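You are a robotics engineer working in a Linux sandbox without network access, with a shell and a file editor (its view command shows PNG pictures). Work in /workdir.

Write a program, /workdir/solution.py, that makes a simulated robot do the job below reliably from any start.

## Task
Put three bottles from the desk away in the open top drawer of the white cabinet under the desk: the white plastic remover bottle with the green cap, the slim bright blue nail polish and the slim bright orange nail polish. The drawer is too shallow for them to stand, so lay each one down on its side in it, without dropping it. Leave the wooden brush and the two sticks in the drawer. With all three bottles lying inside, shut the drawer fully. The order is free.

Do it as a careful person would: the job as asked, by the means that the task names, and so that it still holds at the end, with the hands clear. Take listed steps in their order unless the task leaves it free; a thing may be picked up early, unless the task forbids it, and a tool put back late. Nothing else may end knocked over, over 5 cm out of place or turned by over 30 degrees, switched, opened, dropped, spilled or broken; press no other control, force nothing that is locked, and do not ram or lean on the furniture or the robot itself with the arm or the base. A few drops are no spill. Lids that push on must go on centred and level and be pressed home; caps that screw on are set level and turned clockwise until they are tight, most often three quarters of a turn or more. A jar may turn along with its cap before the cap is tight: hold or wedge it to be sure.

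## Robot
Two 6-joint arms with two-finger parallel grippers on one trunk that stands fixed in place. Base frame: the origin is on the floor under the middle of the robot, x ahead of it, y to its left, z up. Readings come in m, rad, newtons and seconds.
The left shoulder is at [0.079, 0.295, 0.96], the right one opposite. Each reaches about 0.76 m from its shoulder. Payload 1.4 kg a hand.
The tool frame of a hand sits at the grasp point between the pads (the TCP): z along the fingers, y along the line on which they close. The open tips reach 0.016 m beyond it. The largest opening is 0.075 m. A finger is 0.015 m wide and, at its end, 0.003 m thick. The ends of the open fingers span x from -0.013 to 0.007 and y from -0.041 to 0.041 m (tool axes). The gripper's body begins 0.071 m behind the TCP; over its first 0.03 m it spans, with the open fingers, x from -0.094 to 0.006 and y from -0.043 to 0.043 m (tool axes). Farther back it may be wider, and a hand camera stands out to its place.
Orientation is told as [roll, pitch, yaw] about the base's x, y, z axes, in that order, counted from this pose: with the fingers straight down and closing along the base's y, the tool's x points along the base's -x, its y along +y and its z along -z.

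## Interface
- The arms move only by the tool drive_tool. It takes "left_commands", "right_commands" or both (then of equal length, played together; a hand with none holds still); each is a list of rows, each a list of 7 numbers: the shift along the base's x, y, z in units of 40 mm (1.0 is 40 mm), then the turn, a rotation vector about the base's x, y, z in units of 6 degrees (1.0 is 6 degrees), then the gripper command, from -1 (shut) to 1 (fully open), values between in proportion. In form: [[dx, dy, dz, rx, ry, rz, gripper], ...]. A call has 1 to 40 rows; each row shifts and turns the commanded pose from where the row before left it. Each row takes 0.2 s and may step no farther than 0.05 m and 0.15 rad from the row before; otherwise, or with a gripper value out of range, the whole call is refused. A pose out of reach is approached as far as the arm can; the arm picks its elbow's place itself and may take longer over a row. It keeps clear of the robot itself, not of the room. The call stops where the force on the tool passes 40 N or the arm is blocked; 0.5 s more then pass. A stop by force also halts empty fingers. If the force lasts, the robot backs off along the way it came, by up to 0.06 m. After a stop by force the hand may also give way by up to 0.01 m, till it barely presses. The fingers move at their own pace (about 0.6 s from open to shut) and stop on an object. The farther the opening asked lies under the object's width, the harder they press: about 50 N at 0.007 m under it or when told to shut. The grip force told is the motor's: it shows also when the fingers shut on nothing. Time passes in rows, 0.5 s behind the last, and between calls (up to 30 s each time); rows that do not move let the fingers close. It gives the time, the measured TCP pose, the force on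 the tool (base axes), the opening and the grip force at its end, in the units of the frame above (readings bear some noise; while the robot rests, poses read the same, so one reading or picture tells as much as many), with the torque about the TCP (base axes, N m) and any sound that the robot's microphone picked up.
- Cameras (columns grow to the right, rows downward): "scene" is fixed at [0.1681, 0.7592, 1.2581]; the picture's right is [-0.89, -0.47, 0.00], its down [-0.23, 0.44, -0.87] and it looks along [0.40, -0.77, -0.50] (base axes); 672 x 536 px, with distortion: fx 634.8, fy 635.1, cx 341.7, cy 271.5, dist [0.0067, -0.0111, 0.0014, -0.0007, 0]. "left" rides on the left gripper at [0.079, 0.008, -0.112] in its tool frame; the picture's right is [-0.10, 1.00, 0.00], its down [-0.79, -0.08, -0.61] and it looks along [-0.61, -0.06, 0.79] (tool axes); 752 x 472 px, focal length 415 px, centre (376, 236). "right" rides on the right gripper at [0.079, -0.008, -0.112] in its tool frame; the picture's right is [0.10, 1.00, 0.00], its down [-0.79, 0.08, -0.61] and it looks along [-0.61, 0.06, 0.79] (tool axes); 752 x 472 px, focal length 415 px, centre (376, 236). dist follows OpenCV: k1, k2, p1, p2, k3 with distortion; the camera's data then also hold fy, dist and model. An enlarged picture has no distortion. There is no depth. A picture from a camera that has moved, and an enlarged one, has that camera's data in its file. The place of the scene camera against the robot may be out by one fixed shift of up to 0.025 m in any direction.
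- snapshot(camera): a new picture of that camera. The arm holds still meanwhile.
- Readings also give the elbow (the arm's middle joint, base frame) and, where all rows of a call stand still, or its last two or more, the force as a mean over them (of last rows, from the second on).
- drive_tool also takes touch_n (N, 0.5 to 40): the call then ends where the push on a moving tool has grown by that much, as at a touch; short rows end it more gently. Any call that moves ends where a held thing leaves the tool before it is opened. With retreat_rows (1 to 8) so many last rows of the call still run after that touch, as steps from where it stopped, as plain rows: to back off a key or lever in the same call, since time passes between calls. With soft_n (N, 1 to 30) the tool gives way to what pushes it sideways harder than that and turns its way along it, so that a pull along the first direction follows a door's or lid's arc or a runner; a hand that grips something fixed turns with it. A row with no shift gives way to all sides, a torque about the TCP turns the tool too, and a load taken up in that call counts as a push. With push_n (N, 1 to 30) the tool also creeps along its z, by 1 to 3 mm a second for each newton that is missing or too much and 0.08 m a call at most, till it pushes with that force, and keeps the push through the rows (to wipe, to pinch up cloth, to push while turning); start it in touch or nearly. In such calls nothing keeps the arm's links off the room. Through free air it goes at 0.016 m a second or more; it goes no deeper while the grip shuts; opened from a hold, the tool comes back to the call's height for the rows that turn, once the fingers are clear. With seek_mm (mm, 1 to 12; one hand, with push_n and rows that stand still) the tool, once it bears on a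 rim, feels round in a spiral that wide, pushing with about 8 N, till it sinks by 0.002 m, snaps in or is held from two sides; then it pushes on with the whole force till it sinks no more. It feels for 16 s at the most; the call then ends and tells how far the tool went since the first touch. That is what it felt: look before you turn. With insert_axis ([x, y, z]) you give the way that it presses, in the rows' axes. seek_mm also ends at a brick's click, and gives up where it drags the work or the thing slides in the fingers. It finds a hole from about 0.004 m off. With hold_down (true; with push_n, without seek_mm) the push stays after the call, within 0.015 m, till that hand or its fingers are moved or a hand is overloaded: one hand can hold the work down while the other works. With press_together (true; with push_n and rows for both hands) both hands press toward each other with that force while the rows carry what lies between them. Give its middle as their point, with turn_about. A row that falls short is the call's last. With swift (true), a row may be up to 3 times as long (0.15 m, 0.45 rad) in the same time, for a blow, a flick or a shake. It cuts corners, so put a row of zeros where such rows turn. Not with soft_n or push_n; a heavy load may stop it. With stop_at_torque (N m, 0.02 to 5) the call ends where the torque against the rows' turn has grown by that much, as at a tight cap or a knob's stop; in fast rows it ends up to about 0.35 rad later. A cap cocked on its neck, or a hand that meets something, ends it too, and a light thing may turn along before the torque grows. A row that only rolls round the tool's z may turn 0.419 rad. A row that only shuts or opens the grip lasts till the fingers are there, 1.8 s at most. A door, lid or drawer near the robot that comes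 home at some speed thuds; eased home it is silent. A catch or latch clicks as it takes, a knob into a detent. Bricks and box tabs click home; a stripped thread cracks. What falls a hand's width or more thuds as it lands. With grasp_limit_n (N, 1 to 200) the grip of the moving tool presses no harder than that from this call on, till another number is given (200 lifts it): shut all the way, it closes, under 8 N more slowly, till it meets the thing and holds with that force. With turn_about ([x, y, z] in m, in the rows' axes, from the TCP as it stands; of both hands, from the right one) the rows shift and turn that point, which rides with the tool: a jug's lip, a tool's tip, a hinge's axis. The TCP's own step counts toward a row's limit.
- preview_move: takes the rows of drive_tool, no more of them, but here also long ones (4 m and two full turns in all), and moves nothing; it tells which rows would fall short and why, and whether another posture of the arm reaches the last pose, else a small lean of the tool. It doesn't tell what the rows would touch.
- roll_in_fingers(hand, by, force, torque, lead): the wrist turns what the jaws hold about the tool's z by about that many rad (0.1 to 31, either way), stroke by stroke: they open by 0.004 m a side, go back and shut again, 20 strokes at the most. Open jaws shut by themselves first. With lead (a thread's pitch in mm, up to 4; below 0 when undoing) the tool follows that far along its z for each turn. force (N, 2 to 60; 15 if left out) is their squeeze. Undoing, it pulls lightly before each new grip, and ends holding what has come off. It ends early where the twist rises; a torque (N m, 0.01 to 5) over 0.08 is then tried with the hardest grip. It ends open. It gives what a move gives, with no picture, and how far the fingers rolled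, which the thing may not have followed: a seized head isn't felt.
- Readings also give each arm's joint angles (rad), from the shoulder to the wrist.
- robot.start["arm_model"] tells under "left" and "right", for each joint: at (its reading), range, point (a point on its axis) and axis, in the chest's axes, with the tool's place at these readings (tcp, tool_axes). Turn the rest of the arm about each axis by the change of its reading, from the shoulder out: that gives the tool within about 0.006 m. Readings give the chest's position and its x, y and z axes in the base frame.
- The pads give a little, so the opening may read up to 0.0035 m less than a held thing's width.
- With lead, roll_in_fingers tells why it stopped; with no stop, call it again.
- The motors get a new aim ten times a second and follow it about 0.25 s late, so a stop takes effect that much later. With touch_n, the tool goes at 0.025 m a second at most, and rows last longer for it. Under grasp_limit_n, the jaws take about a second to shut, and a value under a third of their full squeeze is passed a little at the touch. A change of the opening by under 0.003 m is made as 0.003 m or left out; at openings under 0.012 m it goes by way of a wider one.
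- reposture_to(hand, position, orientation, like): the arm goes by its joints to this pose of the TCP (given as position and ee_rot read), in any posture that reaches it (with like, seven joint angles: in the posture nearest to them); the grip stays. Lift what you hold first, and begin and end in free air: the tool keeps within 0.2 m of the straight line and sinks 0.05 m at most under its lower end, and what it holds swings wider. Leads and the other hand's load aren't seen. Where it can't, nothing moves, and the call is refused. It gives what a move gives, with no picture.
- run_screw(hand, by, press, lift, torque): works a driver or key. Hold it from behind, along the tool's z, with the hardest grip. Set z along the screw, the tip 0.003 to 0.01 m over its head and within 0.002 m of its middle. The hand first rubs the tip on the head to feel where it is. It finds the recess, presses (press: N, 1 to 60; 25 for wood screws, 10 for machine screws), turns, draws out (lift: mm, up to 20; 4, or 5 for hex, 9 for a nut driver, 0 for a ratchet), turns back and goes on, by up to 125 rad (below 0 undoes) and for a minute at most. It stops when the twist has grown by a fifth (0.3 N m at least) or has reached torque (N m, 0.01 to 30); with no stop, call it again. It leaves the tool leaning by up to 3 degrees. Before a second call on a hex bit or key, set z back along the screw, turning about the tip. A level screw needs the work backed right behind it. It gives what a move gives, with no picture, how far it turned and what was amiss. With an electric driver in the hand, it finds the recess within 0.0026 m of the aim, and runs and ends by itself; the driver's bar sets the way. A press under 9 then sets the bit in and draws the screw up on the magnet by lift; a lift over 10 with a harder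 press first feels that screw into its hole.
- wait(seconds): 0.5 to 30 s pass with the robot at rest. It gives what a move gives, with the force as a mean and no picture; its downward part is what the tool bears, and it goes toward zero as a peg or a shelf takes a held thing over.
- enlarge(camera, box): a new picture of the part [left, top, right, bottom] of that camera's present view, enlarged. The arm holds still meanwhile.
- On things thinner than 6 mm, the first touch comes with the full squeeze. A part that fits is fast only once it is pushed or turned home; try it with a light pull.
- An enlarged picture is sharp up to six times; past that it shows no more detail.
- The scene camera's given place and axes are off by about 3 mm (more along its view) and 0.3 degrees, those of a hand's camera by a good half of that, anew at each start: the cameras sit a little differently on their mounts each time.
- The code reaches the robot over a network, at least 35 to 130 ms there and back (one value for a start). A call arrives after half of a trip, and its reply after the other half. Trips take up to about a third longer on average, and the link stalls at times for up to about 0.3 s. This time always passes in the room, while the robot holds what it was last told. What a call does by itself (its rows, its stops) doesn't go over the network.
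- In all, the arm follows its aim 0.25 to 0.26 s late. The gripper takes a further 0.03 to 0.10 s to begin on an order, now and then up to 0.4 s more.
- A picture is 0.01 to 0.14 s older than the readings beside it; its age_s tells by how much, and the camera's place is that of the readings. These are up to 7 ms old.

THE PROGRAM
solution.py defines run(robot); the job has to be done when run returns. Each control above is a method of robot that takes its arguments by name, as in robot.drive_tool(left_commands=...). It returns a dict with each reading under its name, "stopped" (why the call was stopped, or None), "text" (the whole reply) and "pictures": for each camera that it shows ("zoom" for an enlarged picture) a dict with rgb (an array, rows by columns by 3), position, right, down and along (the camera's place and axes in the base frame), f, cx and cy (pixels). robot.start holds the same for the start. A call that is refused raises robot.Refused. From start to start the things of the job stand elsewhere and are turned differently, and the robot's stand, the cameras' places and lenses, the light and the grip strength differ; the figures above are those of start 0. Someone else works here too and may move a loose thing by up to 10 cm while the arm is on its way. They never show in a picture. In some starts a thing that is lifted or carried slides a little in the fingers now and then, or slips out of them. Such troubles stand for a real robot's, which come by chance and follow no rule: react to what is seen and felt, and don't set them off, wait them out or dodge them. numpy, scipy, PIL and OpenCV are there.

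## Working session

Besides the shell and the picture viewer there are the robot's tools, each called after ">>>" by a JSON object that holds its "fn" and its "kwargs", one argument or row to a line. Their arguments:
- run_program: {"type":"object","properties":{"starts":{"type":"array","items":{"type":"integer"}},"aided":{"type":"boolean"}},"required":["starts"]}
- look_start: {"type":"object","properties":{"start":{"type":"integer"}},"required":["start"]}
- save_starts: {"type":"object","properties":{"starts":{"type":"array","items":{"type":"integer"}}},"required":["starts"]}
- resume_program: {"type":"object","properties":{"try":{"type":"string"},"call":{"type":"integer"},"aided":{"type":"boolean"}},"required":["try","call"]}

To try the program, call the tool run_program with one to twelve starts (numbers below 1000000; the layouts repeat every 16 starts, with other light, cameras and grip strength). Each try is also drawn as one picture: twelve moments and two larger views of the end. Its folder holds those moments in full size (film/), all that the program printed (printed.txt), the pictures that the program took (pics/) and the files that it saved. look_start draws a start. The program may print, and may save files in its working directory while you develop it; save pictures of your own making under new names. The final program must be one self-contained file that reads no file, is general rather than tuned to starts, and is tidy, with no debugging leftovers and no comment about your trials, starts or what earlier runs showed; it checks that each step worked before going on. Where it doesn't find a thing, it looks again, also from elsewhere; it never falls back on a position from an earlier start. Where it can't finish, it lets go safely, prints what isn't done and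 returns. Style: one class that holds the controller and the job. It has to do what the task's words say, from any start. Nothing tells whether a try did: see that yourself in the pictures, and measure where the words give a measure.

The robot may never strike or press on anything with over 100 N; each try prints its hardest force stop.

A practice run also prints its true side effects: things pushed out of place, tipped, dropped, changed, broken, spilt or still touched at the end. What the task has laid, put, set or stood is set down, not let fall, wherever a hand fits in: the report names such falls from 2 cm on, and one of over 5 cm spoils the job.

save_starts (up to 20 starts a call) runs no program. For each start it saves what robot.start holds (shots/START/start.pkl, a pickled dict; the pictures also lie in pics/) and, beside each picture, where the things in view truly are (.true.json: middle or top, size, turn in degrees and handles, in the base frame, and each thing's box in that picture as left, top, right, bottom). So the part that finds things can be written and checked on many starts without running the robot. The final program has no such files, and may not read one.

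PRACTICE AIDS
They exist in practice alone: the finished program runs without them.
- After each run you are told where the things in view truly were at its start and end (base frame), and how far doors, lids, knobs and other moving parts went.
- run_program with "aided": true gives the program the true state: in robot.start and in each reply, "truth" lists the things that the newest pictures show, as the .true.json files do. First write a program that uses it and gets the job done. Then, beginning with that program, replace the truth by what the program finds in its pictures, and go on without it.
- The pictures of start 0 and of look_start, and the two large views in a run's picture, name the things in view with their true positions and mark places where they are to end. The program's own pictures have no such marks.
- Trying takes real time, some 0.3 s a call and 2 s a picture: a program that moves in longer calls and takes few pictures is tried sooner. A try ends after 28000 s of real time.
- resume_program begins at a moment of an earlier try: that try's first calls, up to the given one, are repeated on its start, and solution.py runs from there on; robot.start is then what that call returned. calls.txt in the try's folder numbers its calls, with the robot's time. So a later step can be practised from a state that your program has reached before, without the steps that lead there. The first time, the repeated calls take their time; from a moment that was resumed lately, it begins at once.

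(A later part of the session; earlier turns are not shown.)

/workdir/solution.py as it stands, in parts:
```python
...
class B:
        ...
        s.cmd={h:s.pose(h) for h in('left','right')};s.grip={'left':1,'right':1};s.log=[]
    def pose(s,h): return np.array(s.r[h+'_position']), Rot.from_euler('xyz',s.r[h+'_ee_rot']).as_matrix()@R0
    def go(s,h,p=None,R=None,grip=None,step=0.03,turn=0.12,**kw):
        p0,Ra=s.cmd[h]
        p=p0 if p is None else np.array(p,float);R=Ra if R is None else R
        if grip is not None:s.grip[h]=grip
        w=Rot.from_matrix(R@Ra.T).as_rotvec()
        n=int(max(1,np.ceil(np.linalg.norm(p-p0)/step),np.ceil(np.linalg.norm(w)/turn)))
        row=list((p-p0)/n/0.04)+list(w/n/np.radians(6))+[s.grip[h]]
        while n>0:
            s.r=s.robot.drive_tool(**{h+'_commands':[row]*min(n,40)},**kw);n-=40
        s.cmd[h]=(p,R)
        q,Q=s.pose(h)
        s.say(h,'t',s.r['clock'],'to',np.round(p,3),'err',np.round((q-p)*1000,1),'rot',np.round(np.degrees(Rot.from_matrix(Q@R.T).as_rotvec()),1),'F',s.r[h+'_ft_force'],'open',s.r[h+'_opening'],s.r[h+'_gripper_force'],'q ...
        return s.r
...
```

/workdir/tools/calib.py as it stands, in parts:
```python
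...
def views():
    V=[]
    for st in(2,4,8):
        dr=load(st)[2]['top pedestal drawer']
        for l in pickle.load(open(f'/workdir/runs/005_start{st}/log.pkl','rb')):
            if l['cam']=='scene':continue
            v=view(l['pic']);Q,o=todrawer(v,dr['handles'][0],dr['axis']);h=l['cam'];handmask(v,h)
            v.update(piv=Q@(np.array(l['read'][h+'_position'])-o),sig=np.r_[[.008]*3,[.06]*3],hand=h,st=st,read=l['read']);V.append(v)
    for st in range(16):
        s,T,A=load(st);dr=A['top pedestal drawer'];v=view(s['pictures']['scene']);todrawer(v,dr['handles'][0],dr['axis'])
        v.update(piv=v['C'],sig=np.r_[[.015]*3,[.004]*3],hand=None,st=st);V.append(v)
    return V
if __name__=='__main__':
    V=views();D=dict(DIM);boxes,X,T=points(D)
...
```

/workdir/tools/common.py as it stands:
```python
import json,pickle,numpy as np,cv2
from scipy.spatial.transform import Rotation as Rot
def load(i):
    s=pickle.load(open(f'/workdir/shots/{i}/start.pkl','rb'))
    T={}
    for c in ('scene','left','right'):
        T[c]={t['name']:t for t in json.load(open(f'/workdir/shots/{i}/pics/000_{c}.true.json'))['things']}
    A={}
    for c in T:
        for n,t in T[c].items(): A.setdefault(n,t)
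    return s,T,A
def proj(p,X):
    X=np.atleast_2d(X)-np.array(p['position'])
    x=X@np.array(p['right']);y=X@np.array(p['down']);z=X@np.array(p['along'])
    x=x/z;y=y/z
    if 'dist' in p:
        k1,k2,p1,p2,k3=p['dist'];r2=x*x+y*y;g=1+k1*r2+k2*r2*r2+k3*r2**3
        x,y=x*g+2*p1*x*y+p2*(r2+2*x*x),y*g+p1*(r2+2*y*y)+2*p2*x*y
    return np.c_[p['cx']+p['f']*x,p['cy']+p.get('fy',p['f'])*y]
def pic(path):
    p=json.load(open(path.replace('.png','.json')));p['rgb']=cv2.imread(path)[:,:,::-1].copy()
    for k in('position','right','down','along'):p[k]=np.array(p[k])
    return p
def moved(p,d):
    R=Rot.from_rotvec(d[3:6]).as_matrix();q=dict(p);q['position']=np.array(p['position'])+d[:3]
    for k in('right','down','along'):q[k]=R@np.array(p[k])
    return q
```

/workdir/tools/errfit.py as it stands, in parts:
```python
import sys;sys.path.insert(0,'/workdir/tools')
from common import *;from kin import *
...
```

View /workdir/view/a.png

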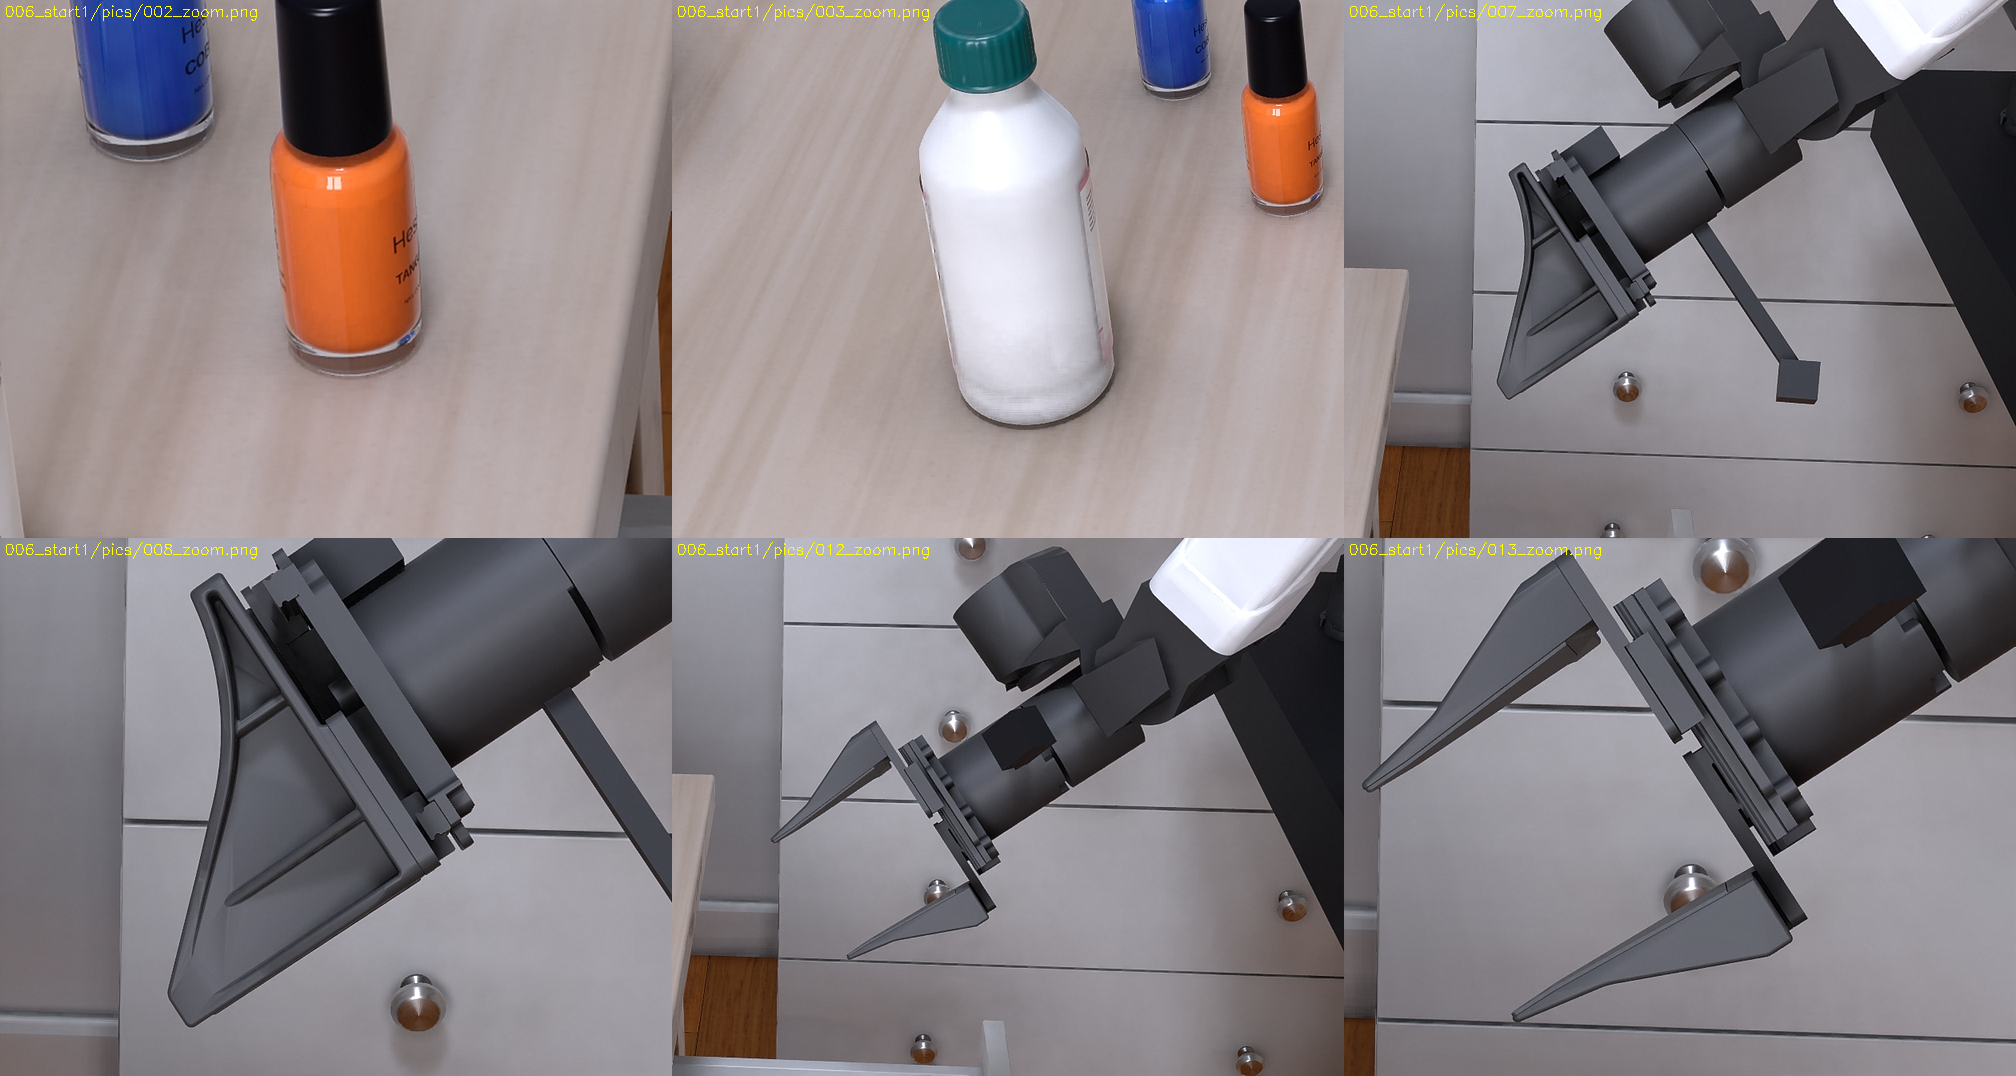

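```bash
mkdir -p /workdir/src; cd /workdir; cat > src/a_head.py <<'E'
"""Lay three bottles down in the open drawer under the desk and shut the drawer.

All planning is done in the frame of the furniture: the origin lies on the floor under the
middle of the cabinet's front, x runs the way the drawer shuts, y to the left, z up.
A wire model of the furniture is fitted to the pictures. That tells where the robot stands
and by how much each joint is off its reading. Bottles are found by colour and outline.
"""
from types import SimpleNamespace

import cv2
import numpy as np
from scipy.spatial.transform import Rotation

# The arms. Joints: heading, shoulder, elbow, wrist pitch, wrist swing, wrist roll.
SIDE = {"left": 1, "right": -1}
LINKS = (((0, 0, 0), 2), ((0.02, 0, 0), 1), ((0, 0, 0.264), 1),
         ((-0.06, 0, 0.245), 1), ((0, 0, 0.074), 0), ((0, 0, 0), 2))
WRIST_TO_TCP = np.array([0.044, 0, 0.1663])
JOINT_LOW = np.array([-1.9, -1.2, 0.36, -1.42, -1.42, -1.94])
JOINT_HIGH = np.array([1.9, 1.94, 2.92, 1.42, 1.42, 1.94])
TOOL_DOWN = np.diag([-1.0, 1.0, -1.0])
WIDE_OPEN = 0.075
FINGER_OUTLINE = ((0.007, -0.066), (0.006, 0.016), (-0.006, 0.016), (-0.0275, -0.008),
                  (-0.053, -0.031), (-0.075, -0.043), (-0.095, -0.048), (-0.095, -0.06))
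FINGERTIP = np.array([0, 0, 0.016])

# The furniture.
DESK_TOP, DESK_UNDER, DESK_EDGE, DESK_END = 0.74, 0.714, -0.05, -0.32
APRON_FRONT, APRON_UNDER = -0.005, 0.642
BOARD_UNDER, BOARD_TOP = 0.581, 0.603
PANEL_UNDER, PANEL_TOP, PANEL_HALF, PANEL_THICK = 0.46, 0.576, 0.209, 0.018
FLOOR, RIM, INNER_HALF, OUTER_HALF, INNER_FRONT = 0.49, 0.55, 0.1655, 0.1785, 0.03
HANDLE_OUT, HANDLE_HEIGHT, HANDLE_HALF, HANDLE_RADIUS = 0.038, 0.516, 0.084, 0.006

# The bottles. Outlines are (height, radius); holds are heights that may be gripped.
POLISH = dict(body=((0.005, 0.0112), (0.008, 0.0123), (0.043, 0.0123), (0.047, 0.0105)),
              cap=((0.048, 0.0098), (0.077, 0.0087), (0.079, 0.007)),
              radius=0.0128, length=0.079, holds=(0.03,), depths=(0.003,), middle=0.028,
              opening=0.062, force=18)
REMOVER = dict(body=((0.0, 0.021), (0.004, 0.024), (0.098, 0.024), (0.115, 0.0125)),
               cap=((0.118, 0.014), (0.135, 0.014), (0.136, 0.013)),
               radius=0.024, length=0.136, holds=(0.06, 0.07, 0.08, 0.09),
               depths=(-0.002, 0.006), middle=0.06, opening=WIDE_OPEN, force=25)
BOTTLES = {"orange nail polish": dict(POLISH, colour="orange"),
           "blue nail polish": dict(POLISH, colour="blue"),
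           "remover bottle": dict(REMOVER, colour="green")}

X, Y, Z = np.eye(3)


def unit(v):
    return v / (np.linalg.norm(v, axis=-1, keepdims=True) + 1e-12)


def turn(vector):
    """Rotation matrices for any number of rotation vectors."""
    vector = np.asarray(vector, float)
    return Rotation.from_rotvec(vector.reshape(-1, 3)).as_matrix().reshape(vector.shape + (3,))


def about(axis, angle):
    return turn(np.asarray(angle)[..., None] * axis)


def rotated(axes, v):
    return (axes @ np.asarray(v, float)[..., None])[..., 0]


def transposed(axes):
    return np.swapaxes(axes, -1, -2)


def tool_axes(heading, pitch, roll=0.0):
    """Axes of a tool raised by pitch from straight down toward the heading."""
    return about(Z, heading) @ about(-Y, pitch) @ TOOL_DOWN @ about(Z, roll)


def axes_along(direction):
    """Any right-handed axes whose z is the given direction."""
    x = unit(np.cross(direction, np.eye(3)[np.argmin(np.abs(direction))]))
    return np.stack([x, np.cross(direction, x), direction], axis=1)


def chain(hand, q):
    """Place and axes of every joint, and last of the tool, in the robot's base frame."""
    place = np.broadcast_to([0.06, 0.3 * SIDE[hand], 0.96], q.shape[:-1] + (3,))
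    axes, frames = np.eye(3), []
    for i, (offset, axis) in enumerate(LINKS):
        place = place + rotated(axes, offset)
        axes = axes @ about(np.eye(3)[axis], q[..., i])
        frames.append((place, axes))
    return frames + [(place + rotated(axes, WRIST_TO_TCP), axes)]


def solve_joints(hand, place, axes):
    """Elbow-up joint angles for a tool pose; the arm is straight where it is out of reach."""
    wrist = place - rotated(axes, WRIST_TO_TCP) - [0.06, 0.3 * SIDE[hand], 0.96]
    heading = np.arctan2(wrist[..., 1], wrist[..., 0])
    m = about(Z, -heading) @ axes
    swing = -np.arcsin(np.clip(m[..., 1, 2], -1, 1))
    roll = np.arctan2(m[..., 1, 0], m[..., 1, 1])
    pitch = np.arctan2(m[..., 0, 2], m[..., 2, 2]) % (2 * np.pi)
    out = np.hypot(wrist[..., 0], wrist[..., 1]) - 0.02 - 0.074 * np.sin(pitch)
    up = wrist[..., 2] - 0.074 * np.cos(pitch)
    upper, fore, crook = 0.264, np.hypot(0.06, 0.245), np.arctan2(0.06, 0.245)
    cosine = (out ** 2 + up ** 2 - upper ** 2 - fore ** 2) / (2 * upper * fore)
    bend = np.arccos(np.clip(cosine, -1, 1))
    shoulder = np.arctan2(out, up) - np.arctan2(fore * np.sin(bend), upper + fore * np.cos(bend))
    elbow = np.where(cosine > 1, 0.0, bend + crook)
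    return np.stack([heading, shoulder, elbow, pitch - shoulder - elbow, swing, roll], axis=-1)


def joint_room(q):
    return np.minimum(q - JOINT_LOW, JOINT_HIGH - q).min(axis=-1)


def spaced(corners, step):
    """Points along a polyline, at most step apart."""
    corners = np.asarray(corners, float)
    runs = [np.linspace(a, b, int(np.linalg.norm(b - a) / step) + 1, endpoint=False)
            for a, b in zip(corners[:-1], corners[1:])]
    return np.vstack(runs + [corners[-1:]])


def hand_balls(hand, opening):
    """Balls (x, y, z, radius) in the tool frame that stand for the gripper and its camera."""
    x, z = spaced(FINGER_OUTLINE, 0.012).T
    thick = np.interp(z, [-0.05, -0.012, 0.016], [0.022, 0.008, 0.003])
    balls = [np.c_[x, side * (opening / 2 + out), z, 0 * x]
             for side in (1, -1) for out in (0 * thick, thick)]
    balls += [[(x, y, -0.078, 0.012) for x in (-0.087, -0.063, -0.039, -0.015)
               for y in (-0.032, 0, 0.032)],
              [(-0.044, 0, z, 0.031) for z in (-0.1, -0.125, -0.15, -0.175, -0.195)],
              [(-0.082, 0, -0.098, 0.018)],
              [(x, 0.004 * SIDE[hand], -0.121, 0.01) for x in np.arange(-0.005, 0.08, 0.013)],
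              [(0.0863, 0.008 * SIDE[hand] + y, -0.1215, 0.015) for y in (-0.01, 0.01)]]
    return np.vstack(balls)


def rings(outline, count):
    """Points round a body of revolution that stands on the origin."""
    angle = np.linspace(0, 2 * np.pi, count, endpoint=False)
    return np.vstack([np.c_[r * np.cos(angle), r * np.sin(angle), np.full(count, h)]
                      for h, r in outline])


def bottle_balls(bottle, foot, axis):
    """Balls that stand for a bottle with its foot and axis as given."""
    r, (neck, cap_radius) = bottle.radius, bottle.cap[0]
    inner = [(0, 0, h, r) for h in np.linspace(r, bottle.body[-2][0] - r / 3, 6)]
    inner += [(0, 0, h, cap_radius) for h in np.linspace(neck, bottle.length - cap_radius, 3)]
    rims = rings([(0, r), (bottle.length, cap_radius)], 8)
    balls = np.vstack([inner, np.c_[rims, np.zeros(len(rims))]])
    return np.c_[foot + balls[:, :3] @ axes_along(axis).T, balls[:, 3]]


def block(low, high):
    low, high = np.array(low, float), np.array(high, float)
    return SimpleNamespace(centre=(low + high) / 2, half=np.abs(high - low) / 2, axes=np.eye(3),
                           round=False)


def rod(a, b, radius):
    a, b = np.array(a, float), np.array(b, float)
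    return SimpleNamespace(centre=(a + b) / 2, axes=axes_along(unit(b - a)), round=True,
                           half=np.array([radius, radius, np.linalg.norm(b - a) / 2]))


def bottle_solids(bottle):
    neck, cap_radius = bottle.cap[0]
    foot, neck, top = (bottle.foot + h * bottle.axis for h in (0, neck, bottle.length))
    return [rod(foot, neck, bottle.radius), rod(neck, top, cap_radius)]


def gap(balls, solids):
    """Least distance of each set of balls from the solids; below zero where they overlap."""
    least = np.full(balls.shape[:-2], 1.0)
    for solid in solids:
        p = np.abs((balls[..., :3] - solid.centre) @ solid.axes)
        x, y, z = p[..., 0], p[..., 1], p[..., 2] - solid.half[2]
        if solid.round:
            x = np.hypot(x, y) - solid.half[0]
            outside, deepest = np.maximum(x, 0) ** 2, np.maximum(x, z)
        else:
            x, y = x - solid.half[0], y - solid.half[1]
            outside = np.maximum(x, 0) ** 2 + np.maximum(y, 0) ** 2
            deepest = np.maximum(np.maximum(x, y), z)
        distance = np.sqrt(outside + np.maximum(z, 0) ** 2) + np.minimum(deepest, 0)
        least = np.minimum(least, (distance - balls[..., 3]).min(axis=-1))
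    return least


def fixed_solids():
    """The desk and the cabinet."""
    solids = [block((DESK_EDGE, DESK_END, DESK_UNDER), (0.65, 1.5, DESK_TOP)),
              block((APRON_FRONT, DESK_END + 0.03, APRON_UNDER), (0.02, 1.5, DESK_UNDER)),
              block((-0.02, DESK_END + 0.03, 0), (0.03, DESK_END + 0.08, DESK_UNDER)),
              block((0, -PANEL_HALF, BOARD_UNDER), (0.5, PANEL_HALF, BOARD_TOP)),
              block((0, -PANEL_HALF, 0), (0.5, PANEL_HALF, PANEL_UNDER - 0.003))]
    return solids + [block((PANEL_THICK, s * (PANEL_HALF - 0.018), 0), (0.5, s * PANEL_HALF, 0.6))
                     for s in (1, -1)]


def drawer_solids(out, floor=FLOOR, face=0.0):
    """The drawer, drawn out by that much; its floor and its face may be set back."""
    front, back, under = PANEL_THICK - out, 0.5 - out, floor - 0.01
    bar = np.array([-out - HANDLE_OUT, 0, HANDLE_HEIGHT])
    return [block((face - out, -PANEL_HALF, PANEL_UNDER), (front, PANEL_HALF, PANEL_TOP)),
            block((front, -OUTER_HALF, under), (INNER_FRONT - out, OUTER_HALF, RIM)),
            block((front, -OUTER_HALF, under), (back, -INNER_HALF, RIM)),
            block((front, INNER_HALF, under), (back, OUTER_HALF, RIM)),
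            block((front, -OUTER_HALF, under), (back, OUTER_HALF, floor)),
            rod(bar - HANDLE_HALF * Y, bar + HANDLE_HALF * Y, HANDLE_RADIUS)]


def shortfall(value, wanted):
    """A cost that grows as a margin falls under what is wanted."""
    return np.maximum(0, 1 - value / wanted) ** 2

E
cat > src/c_model.py <<'E'

class Unfinished(Exception):
    """The job cannot go on; the message tells why."""


class BottleJob:
    def __init__(self, robot):
        self.robot = robot
        self.reading = robot.start
        self.random = np.random.default_rng(0)
        self.state = np.zeros(22)
        self.spread = None
        self.scene_shift = None
        self.aim = {hand: self.read_pose(hand) for hand in SIDE}
        self.opening = {hand: WIDE_OPEN for hand in SIDE}
        self.grip = None
        self.contents = []
        self.bottles = [SimpleNamespace(name=name, foot=None, axis=None, **kind)
                        for name, kind in BOTTLES.items()]

    # Where the arms truly are. The state holds the furniture's place and heading in the base
    # frame, how far the drawer is out, and for each arm six joint offsets and a tool shift.

    @property
    def out(self):
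        return self.state[3]

    @staticmethod
    def arm_part(hand):
        return slice(4, 13) if hand == "left" else slice(13, 22)

    def read_pose(self, hand):
        axes = Rotation.from_euler("xyz", self.reading[hand + "_ee_rot"]).as_matrix() @ TOOL_DOWN
        return np.array(self.reading[hand + "_position"], float), axes

    def joints(self, hand):
        q = solve_joints(hand, *self.read_pose(hand))
        if q[2] < JOINT_LOW[2] + 0.2:
            q[1:4] = np.array(self.reading[hand + "_joint angles"])[[1, 3, 4]]
        return q

    def from_base(self, place, axes, state=None):
        state = self.state if state is None else state
        back = about(Z, -state[2])
        return rotated(back, place - [state[0], state[1], 0]), back @ axes

    def frames(self, hand, q, state=None):
        state = self.state if state is None else state
        error = state[self.arm_part(hand)]
        *links, (place, axes) = chain(hand, q + error[:6])
        links.append((place + rotated(axes, error[6:]), axes))
        return [self.from_base(*link, state) for link in links]

    def tool(self, hand, q=None):
        return self.frames(hand, self.joints(hand) if q is None else q)[-1]

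    def joints_for(self, hand, place, axes):
        """What the joints have to read for the tool to be truly at this pose."""
        error, forth = self.state[self.arm_part(hand)], about(Z, self.state[2])
        place = rotated(forth, place - rotated(axes, error[6:])) + [*self.state[:2], 0]
        q = solve_joints(hand, place, forth @ axes)
        q[..., 2] = np.where(q[..., 2] > 0, q[..., 2], -1)
        return q - error[:6]

    def heading_to(self, hand, place):
        way = place - self.frames(hand, np.zeros(6))[0][0]
        return np.arctan2(way[..., 1], way[..., 0])

    # What is in the way.

    def arm_balls(self, hand, q, opening, load=None):
        frames = self.frames(hand, q)
        on_tool = hand_balls(hand, opening)
        parts = ((frames[6], on_tool if load is None else np.vstack([on_tool, load])),
                 (frames[3], [(0, 0, 0, 0.043), (-0.064, 0, 0.074, 0.04), (-0.05, 0, 0.04, 0.03)]),
                 (frames[2], [(-0.06, 0, z, 0.036) for z in (0.05, 0.09, 0.13, 0.17, 0.21)]))
        balls = []
        for (place, axes), local in parts:
            local = np.asarray(local, float)
            points = place[..., None, :] + local[:, :3] @ transposed(axes)
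            radii = np.broadcast_to(local[:, 3:], points.shape[:-1] + (1,))
            balls.append(np.concatenate([points, radii], axis=-1))
        return np.concatenate(balls, axis=-2)

    def robot_solids(self, hand, other_joints=None):
        """The trunk and the other arm."""
        solids = [block((-0.1, -0.38, 0.72), (0.11, 0.38, 0.87)),
                  block((-0.08, -0.08, 0), (0.08, 0.08, 0.8))]
        for solid in solids:
            solid.centre, solid.axes = self.from_base(solid.centre, solid.axes)
        other = "right" if hand == "left" else "left"
        frames = self.frames(other, self.joints(other) if other_joints is None else other_joints)
        (shoulder, _), (elbow, _), (wrist, _), (place, axes) = frames[1:4] + frames[6:]
        gripper = block((-0.14, -0.06, -0.28), (0.1, 0.06, 0.016))
        gripper.centre, gripper.axes = place + axes @ gripper.centre, axes
        return solids + [rod(shoulder, elbow, 0.06), rod(elbow, wrist, 0.07), gripper]

    def room_solids(self, hand, without=None, floor=FLOOR):
        """All that a hand must not touch. The space beside and deep over the desk is kept free."""
        solids = fixed_solids() + drawer_solids(self.out, floor) + self.robot_solids(hand)
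        solids += [block((-1, -1, 0), (1, DESK_END - 0.27, 1.2)),
                   block((0.28, -1, 0), (1, 1.5, 1.3))] + self.contents
        for bottle in self.bottles:
            if bottle is not without and bottle.foot is not None:
                solids += bottle_solids(bottle)
        return solids

    def line(self, hand, place, axes, shift, count=5):
        """Joint angles along a straight shift from each pose; the steps are the last axis but one."""
        share = np.linspace(0, 1, count)[:, None]
        places = place[..., None, :] + share * np.asarray(shift)[..., None, :]
        return self.joints_for(hand, places, axes[..., None, :, :])

E
cat > src/e_plan.py <<'E'
    # Planning.

    def grasps(self, hand, bottle):
        """Clear ways to take hold of a bottle by its body, each with its cost."""
        standing = bottle.axis[2] > 0.7
        slants = np.arange(45, 96, 5) if standing else np.r_[70:111:10, 250:291:10]
        spins = np.arange(-70, 71, 10) if standing else np.arange(-45, 46, 7.5)
        holds = bottle.holds if standing else bottle.middle + np.array([-0.15, 0, 0.15]) * bottle.middle
        openings = [bottle.opening, 2 * bottle.radius + 0.02]
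        slant, spin, hold, depth = (a.ravel() for a in np.meshgrid(
            np.radians(slants), np.radians(spins), holds, bottle.depths))
        heading = self.heading_to(hand, bottle.foot)
        inward = about(Z, heading) @ X if standing else -Z
        inward = unit(inward - bottle.axis * (inward @ bottle.axis))
        inward = rotated(about(bottle.axis, spin), inward)
        sine, cosine = np.sin(slant)[:, None], np.cos(slant)[:, None]
        z = np.abs(sine) * inward - cosine * bottle.axis
        x = -np.sign(sine) * cosine * inward - sine * bottle.axis
        axes = np.stack([x, np.cross(z, x), z], axis=-1)
        place = bottle.foot + hold[:, None] * bottle.axis - depth[:, None] * inward
        back = -0.075 * z if standing else 0.03 * Z - 0.05 * z
        way_in = self.line(hand, place, axes, back)
        lift = self.line(hand, place, axes, 0.025 * Z - 0.01 * z, 2)
        room = np.minimum(joint_room(way_in).min(axis=-1), joint_room(lift).min(axis=-1))
        support = (bottle.foot + bottle.middle * bottle.axis)[2] - bottle.radius
        solids = self.room_solids(hand, without=bottle, floor=FLOOR - 0.016)
        if not standing and support > RIM:
            solids[0].centre[2] -= 0.016
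        found = []
        reachable = np.flatnonzero(room > 0)
        for opening in openings:
            clear = gap(self.arm_balls(hand, way_in[reachable], opening), solids).min(axis=-1)
            for i, margin in zip(reachable, clear):
                if margin > 0.004:
                    cost = (8 * shortfall(margin, 0.022) + shortfall(room[i], 0.3)
                            + 0.4 * spin[i] ** 2 + 12 * abs(hold[i] - bottle.middle)
                            + 40 * (depth[i] - bottle.depths[0]) + 25 * (openings[0] - opening))
                    found.append(SimpleNamespace(
                        hand=hand, bottle=bottle, place=place[i], axes=axes[i], back=back[i],
                        opening=opening, cost=cost, margin=margin,
                        kind=(round(slant[i], 2), round(hold[i], 3), depth[i]),
                        foot=(bottle.foot - place[i]) @ axes[i], axis=bottle.axis @ axes[i]))
        return sorted(found, key=lambda grasp: grasp.cost)

    def judge_beds(self, grasp, choices, solids, reserved):
        """Cost of laying the held bottle down at each (x, y, heading, tilt, lean)."""
        bottle, hand = grasp.bottle, grasp.hand
        x, y, heading, tilt, lean = choices.T
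        down = unit(Z - grasp.axis * grasp.axis[2])
        held = np.stack([grasp.axis, np.cross(-down, grasp.axis), -down])
        axes = about(Z, heading) @ about(-Y, tilt) @ about(X, lean) @ held
        axis = rotated(axes, grasp.axis)
        load = bottle_balls(bottle, grasp.foot, grasp.axis)
        opening = 2 * bottle.radius + 0.012
        gripper = hand_balls(hand, opening)
        tips = gripper[:, 2] > -0.012
        under = [(part[:, 3] - axes[:, 2] @ part[:, :3].T).max(axis=1)
                 for part in (load, gripper[tips], gripper[~tips])]
        place = np.c_[x, y, 0 * x] - rotated(axes, grasp.foot + grasp.axis * bottle.length / 2)
        place[:, 2] = FLOOR + np.maximum(under[0], under[1])
        foot = place + rotated(axes, grasp.foot)
        fall = foot[:, 2] + bottle.middle * axis[:, 2] - FLOOR - bottle.radius
        heel = place[:, 2] - under[2] - FLOOR
        rise = 0.075 * Z - 0.025 * axes[:, :, 2] * [2, 2, 1]
        way_out = self.line(hand, place, axes, rise, 4)
        pressed = self.joints_for(hand, place - 0.012 * Z, axes)
        room = np.minimum(joint_room(way_out).min(axis=-1), joint_room(pressed))
        cost = (shortfall(room, 0.3) + 90 * fall + 2 * tilt ** 2 + 2 * lean ** 2
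                + 3 * shortfall(heel, 0.015))
        cost[(room < 0) | (heel < 0.004) | (fall > 0.016)] = np.inf
        margin = np.zeros(len(cost))
        live = np.flatnonzero(np.isfinite(cost))
        lying = np.concatenate([place[live, None] + load[:, :3] @ transposed(axes[live]),
                                np.broadcast_to(load[:, 3:], (len(live), len(load), 1))], axis=-1)
        margin[live] = gap(lying, solids + reserved)
        for steps in (slice(0, 1), slice(1, None)):
            live = live[margin[live] > 0.002]
            balls = self.arm_balls(hand, way_out[live, steps], opening, load)
            margin[live] = np.minimum(margin[live], gap(balls, solids).min(axis=-1))
        cost = np.where(margin > 0.002, cost + 10 * shortfall(margin, 0.022), np.inf)
        return SimpleNamespace(cost=cost, margin=margin, fall=fall, place=place, axes=axes,
                               rise=rise, foot=foot, axis=axis)

    def bed_for(self, grasp, reserved=(), start=None, rounds=4):
        """The best place and pose in the drawer for a bottle that is held like this."""
        solids = self.room_solids(grasp.hand, without=grasp.bottle, floor=FLOOR - 0.04)
        side = INNER_HALF - grasp.bottle.radius
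        low = np.array([INNER_FRONT - self.out + grasp.bottle.radius, -side, -7, 0, -0.5])
        high = np.array([-0.03, side, 7, 0.35, 0.5])
        choices = self.random.uniform(low, high, (5000, 5))
        if start is not None:
            choices[:300] = start + self.random.normal(size=(300, 5)) * [0.004, 0.004, 0.05, 0.05, 0.05]
        for scale in np.geomspace(1, 0.15, rounds):
            choices = np.clip(choices, low, high)
            cost = self.judge_beds(grasp, choices, solids, list(reserved)).cost
            best = choices[np.argsort(cost)[:min(12, np.isfinite(cost).sum())]]
            if not len(best):
                return None
            noise = self.random.normal(size=(30, len(best), 5)) * [0.015, 0.02, 0.2, 0.1, 0.12]
            choices = np.vstack([best, (best + scale * noise).reshape(-1, 5)])
        judged = self.judge_beds(grasp, best[:1], solids, list(reserved))
        return SimpleNamespace(choice=best[0], **{k: v[0] for k, v in vars(judged).items()})

    def plan_for(self, bottle, hands=tuple(SIDE), reserved=()):
        """The cheapest pair of a grasp and a bed for this bottle, or None."""
        best = None
        for hand in hands:
            kinds = {}
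            for grasp in self.grasps(hand, bottle):
                kinds.setdefault(grasp.kind[0], grasp)
            bed = None
            for grasp in sorted(kinds.values(), key=lambda g: g.cost + abs(np.cos(g.kind[0])))[:5]:
                if best is not None and grasp.cost > best.cost:
                    continue
                bed = self.bed_for(grasp, reserved, start=bed and bed.choice)
                if bed is not None and (best is None or grasp.cost + bed.cost < best.cost):
                    best = SimpleNamespace(grasp=grasp, bed=bed, cost=grasp.cost + bed.cost)
        return best

E
cat > tools/build.sh <<'E'
#!/bin/bash
# build.sh [dev]: assemble solution.py from src
cd /workdir; cat src/[a-y]_*.py > job.py
if [ "$1" = dev ]; then cat job.py ${2:-tools/dev.py} > solution.py; else cp job.py solution.py; fi
E
chmod +x tools/build.sh; cat src/[a-y]_*.py > job.py
cat > tools/offline.py <<'E'
import sys,time;sys.path.insert(0,'/workdir/tools');sys.path.insert(0,'/workdir')
from common import load
from job import *
import job
np.set_printoptions(precision=3,suppress=True,linewidth=200)
NAMES={'orange nail polish':'tangerine nail polish','blue nail polish':'cobalt nail polish','remover bottle':'polish remover bottle'}
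def contents(out=0.3):
    b=block((-.018,-.045,0),(.018,.045,.034));b.centre=np.array([.133-out,.08,.507]);b.axes=about(Z,np.radians(10))
    S=[b]
    for u,a in((.128,6),(.163,12)):
        d=about(Z,np.radians(a))@Y*.055;c=np.array([u-out,-.07,.492]);S.append(rod(c-d,c+d,.004))
    return S
def setup(i):
    s,T,A=load(i);J=BottleJob(SimpleNamespace(start=dict(s)));dr=A['top pedestal drawer'];a=-unit(np.array(dr['axis']))
    o=np.array(dr['handles'][0])+.338*a;J.state[:4]=o[0],o[1],np.arctan2(a[1],a[0]),.3
    for b in J.bottles:
        c=np.array(A[NAMES[b.name]]['centre']);c[2]=.74;b.foot=J.from_base(c,np.eye(3))[0];b.axis=Z
    J.contents=contents();return J
def put(J,h,q):
    p,R=chain(h,np.array(q,float))[-1];J.reading[h+'_position']=p;J.reading[h+'_ee_rot']=Rotation.from_matrix(R@TOOL_DOWN).as_euler('xyz')
    J.reading[h+'_joint angles']=[0,q[1],0,q[2],q[3],0,0]
def desc(p):
    if p is None:return 'NONE'
    g,b=p.grasp,p.bed
    return f"{g.hand[0]} cost {p.cost:.2f} slant {np.degrees(g.kind[0]):.0f} h {g.kind[1]} d {g.kind[2]} op {g.opening:.3f} gm {g.margin*1000:.0f} | bed {b.choice[:2]+[.3,0]} hd {(np.degrees(b.choice[2])+180)%360-180:.0f} tilt {np.degrees(b.choice[3]):.0f} lean {np.degrees(b.choice[4]):.0f} m {b.margin*1000:.0f} fall {b.fall*1000:.0f}"
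if __name__=='__main__':
    for i in map(int,sys.argv[1:]):
        J=setup(i)
        for h in SIDE:put(J,h,[.3*SIDE[h],-.2,2,1.3,0,0])
        for b in J.bottles:
            t=time.time();p=J.plan_for(b);print(i,b.name[:4],desc(p),round(time.time()-t,1))
            if p:b.foot=p.bed.foot.copy();b.foot[2]=FLOOR+b.radius;b.axis=unit(p.bed.axis*[1,1,0])
E
python3 tools/offline.py 0 1 2 3 4 5 6 7 8 9 10 11 12 13 14 15
```

```text
0 oran r cost 0.63 slant 90 h 0.03 d 0.003 op 0.062 gm 23 | bed [ 0.085 -0.103] hd 92 tilt 5 lean 3 m 20 fall 2 6.0
0 blue l cost 0.81 slant 75 h 0.03 d 0.003 op 0.062 gm 20 | bed [ 0.204 -0.012] hd -117 tilt 5 lean 15 m 21 fall 6 5.7
0 remo l cost 1.75 slant 65 h 0.06 d -0.002 op 0.075 gm 20 | bed [ 0.09  -0.007] hd -75 tilt 13 lean -7 m 18 fall 13 2.6
1 oran r cost 0.99 slant 80 h 0.03 d 0.003 op 0.062 gm 21 | bed [ 0.093 -0.089] hd -33 tilt 18 lean 1 m 21 fall 8 5.8
1 blue l cost 1.10 slant 75 h 0.03 d 0.003 op 0.062 gm 20 | bed [0.207 0.026] hd -121 tilt 7 lean 18 m 21 fall 7 4.7
1 remo l cost 1.96 slant 75 h 0.08 d -0.002 op 0.075 gm 22 | bed [ 0.223 -0.045] hd -128 tilt 10 lean 27 m 19 fall 9 2.2
2 oran r cost 0.55 slant 75 h 0.03 d 0.003 op 0.062 gm 20 | bed [ 0.084 -0.103] hd 88 tilt 6 lean 6 m 20 fall 3 4.6
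2 blue r cost 1.13 slant 80 h 0.03 d 0.003 op 0.062 gm 21 | bed [ 0.208 -0.042] hd 120 tilt 9 lean -21 m 22 fall 7 4.9
2 remo r cost 1.78 slant 75 h 0.06 d -0.002 op 0.075 gm 44 | bed [ 0.095 -0.011] hd -68 tilt 14 lean -4 m 18 fall 13 4.5
3 oran r cost 0.55 slant 85 h 0.03 d 0.003 op 0.062 gm 23 | bed [ 0.085 -0.101] hd 89 tilt 5 lean 5 m 20 fall 2 6.0
3 blue l cost 0.85 slant 75 h 0.03 d 0.003 op 0.062 gm 20 | bed [ 0.201 -0.005] hd -117 tilt 7 lean 13 m 20 fall 5 5.6
3 remo l cost 1.97 slant 70 h 0.07 d -0.002 op 0.075 gm 25 | bed [ 0.227 -0.085] hd -131 tilt 12 lean 28 m 20 fall 11 3.7
4 oran r cost 1.12 slant 80 h 0.03 d 0.003 op 0.062 gm 21 | bed [ 0.096 -0.092] hd -22 tilt 20 lean 3 m 21 fall 9 4.6
4 blue r cost 1.45 slant 75 h 0.03 d 0.003 op 0.062 gm 20 | bed [ 0.094 -0.028] hd -33 tilt 20 lean 14 m 20 fall 8 3.8
4 remo l cost 2.91 slant 75 h 0.09 d 0.006 op 0.075 gm 23 | bed [ 0.199 -0.005] hd -143 tilt 13 lean 24 m 21 fall 11 0.8
5 oran r cost 0.84 slant 70 h 0.03 d 0.003 op 0.062 gm 19 | bed [ 0.211 -0.066] hd 107 tilt 4 lean -10 m 21 fall 5 4.3
5 blue r cost 0.71 slant 70 h 0.03 d 0.003 op 0.062 gm 19 | bed [ 0.083 -0.095] hd 85 tilt 6 lean 6 m 20 fall 3 3.1
5 remo r cost 1.08 slant 70 h 0.06 d -0.002 op 0.075 gm 28 | bed [0.236 0.046] hd 103 tilt 7 lean -21 m 19 fall 6 3.5
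6 oran r cost 0.53 slant 85 h 0.03 d 0.003 op 0.062 gm 23 | bed [ 0.085 -0.103] hd 88 tilt 6 lean 6 m 21 fall 3 5.5
6 blue r cost 1.15 slant 80 h 0.03 d 0.003 op 0.062 gm 21 | bed [ 0.206 -0.042] hd 116 tilt 10 lean -21 m 21 fall 7 4.8
6 remo r cost 4.89 slant 80 h 0.09 d 0.006 op 0.075 gm 11 | bed [ 0.092 -0.007] hd -71 tilt 11 lean -7 m 17 fall 11 0.3
7 oran r cost 0.99 slant 80 h 0.03 d 0.003 op 0.062 gm 21 | bed [ 0.093 -0.089] hd -33 tilt 18 lean 1 m 21 fall 8 5.7
7 blue l cost 1.10 slant 75 h 0.03 d 0.003 op 0.062 gm 20 | bed [0.207 0.026] hd -121 tilt 7 lean 18 m 21 fall 7 5.1
7 remo l cost 1.96 slant 75 h 0.08 d -0.002 op 0.075 gm 25 | bed [ 0.091 -0.004] hd -73 tilt 13 lean 4 m 18 fall 13 1.8
8 oran r cost 0.52 slant 80 h 0.03 d 0.003 op 0.062 gm 21 | bed [ 0.084 -0.095] hd 85 tilt 6 lean 7 m 20 fall 3 5.7
8 blue r cost 1.07 slant 75 h 0.03 d 0.003 op 0.062 gm 20 | bed [ 0.207 -0.049] hd 117 tilt 10 lean -17 m 21 fall 6 5.7
8 remo l cost 1.16 slant 75 h 0.09 d -0.002 op 0.075 gm 23 | bed [0.238 0.07 ] hd -112 tilt 5 lean 24 m 21 fall 4 2.9
9 oran r cost 0.99 slant 80 h 0.03 d 0.003 op 0.062 gm 21 | bed [ 0.093 -0.089] hd -33 tilt 18 lean 1 m 21 fall 8 6.0
9 blue l cost 1.10 slant 75 h 0.03 d 0.003 op 0.062 gm 20 | bed [0.207 0.026] hd -121 tilt 7 lean 18 m 21 fall 7 5.0
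9 remo l cost 4.27 slant 80 h 0.09 d 0.006 op 0.075 gm 11 | bed [0.084 0.019] hd -80 tilt 7 lean -3 m 17 fall 7 0.4
10 oran r cost 0.53 slant 85 h 0.03 d 0.003 op 0.062 gm 23 | bed [ 0.085 -0.103] hd 88 tilt 6 lean 6 m 21 fall 3 5.7
10 blue r cost 1.15 slant 80 h 0.03 d 0.003 op 0.062 gm 21 | bed [ 0.206 -0.042] hd 116 tilt 10 lean -21 m 21 fall 7 5.1
10 remo r cost 2.03 slant 70 h 0.08 d -0.002 op 0.075 gm 25 | bed [ 0.091 -0.003] hd -73 tilt 12 lean 3 m 17 fall 12 2.9
11 oran r cost 0.99 slant 80 h 0.03 d 0.003 op 0.062 gm 21 | bed [ 0.093 -0.089] hd -33 tilt 18 lean 1 m 21 fall 8 6.0
11 blue l cost 1.10 slant 75 h 0.03 d 0.003 op 0.062 gm 20 | bed [0.207 0.026] hd -121 tilt 7 lean 18 m 21 fall 7 5.1
11 remo l cost 1.93 slant 75 h 0.09 d -0.002 op 0.075 gm 23 | bed [ 0.229 -0.039] hd -129 tilt 10 lean 27 m 21 fall 9 2.0
12 oran l cost 0.84 slant 75 h 0.03 d 0.003 op 0.062 gm 20 | bed [ 0.08 -0.05] hd -85 tilt 10 lean -10 m 21 fall 4 5.0
12 blue l cost 0.89 slant 75 h 0.03 d 0.003 op 0.062 gm 20 | bed [ 0.206 -0.008] hd -118 tilt 3 lean 15 m 20 fall 6 3.0
12 remo l cost 3.66 slant 75 h 0.09 d -0.002 op 0.075 gm 24 | bed [0.077 0.041] hd -86 tilt 15 lean -10 m 13 fall 14 2.2
13 oran r cost 1.15 slant 85 h 0.03 d 0.003 op 0.062 gm 23 | bed [ 0.097 -0.102] hd -14 tilt 20 lean 5 m 21 fall 9 5.0
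13 blue l cost 1.26 slant 75 h 0.03 d 0.003 op 0.062 gm 20 | bed [ 0.088 -0.02 ] hd 37 tilt 15 lean -9 m 18 fall 7 3.6
13 remo l cost 2.12 slant 70 h 0.08 d -0.002 op 0.075 gm 28 | bed [ 0.205 -0.003] hd -136 tilt 14 lean 22 m 21 fall 12 2.0
14 oran r cost 0.53 slant 85 h 0.03 d 0.003 op 0.062 gm 23 | bed [ 0.085 -0.103] hd 88 tilt 6 lean 6 m 21 fall 3 5.5
14 blue r cost 1.15 slant 80 h 0.03 d 0.003 op 0.062 gm 21 | bed [ 0.206 -0.042] hd 116 tilt 10 lean -21 m 21 fall 7 5.1
14 remo r cost 1.80 slant 75 h 0.06 d -0.002 op 0.075 gm 50 | bed [ 0.095 -0.01 ] hd -69 tilt 12 lean 3 m 17 fall 12 4.8
15 oran r cost 1.12 slant 80 h 0.03 d 0.003 op 0.062 gm 21 | bed [ 0.096 -0.092] hd -22 tilt 20 lean 3 m 21 fall 9 4.9
15 blue r cost 1.45 slant 75 h 0.03 d 0.003 op 0.062 gm 20 | bed [ 0.094 -0.028] hd -33 tilt 20 lean 14 m 20 fall 8 3.6
15 remo l cost 2.78 slant 75 h 0.08 d -0.002 op 0.075 gm 23 | bed [0.21 0.01] hd 89 tilt 13 lean -29 m 18 fall 12 1.5
```

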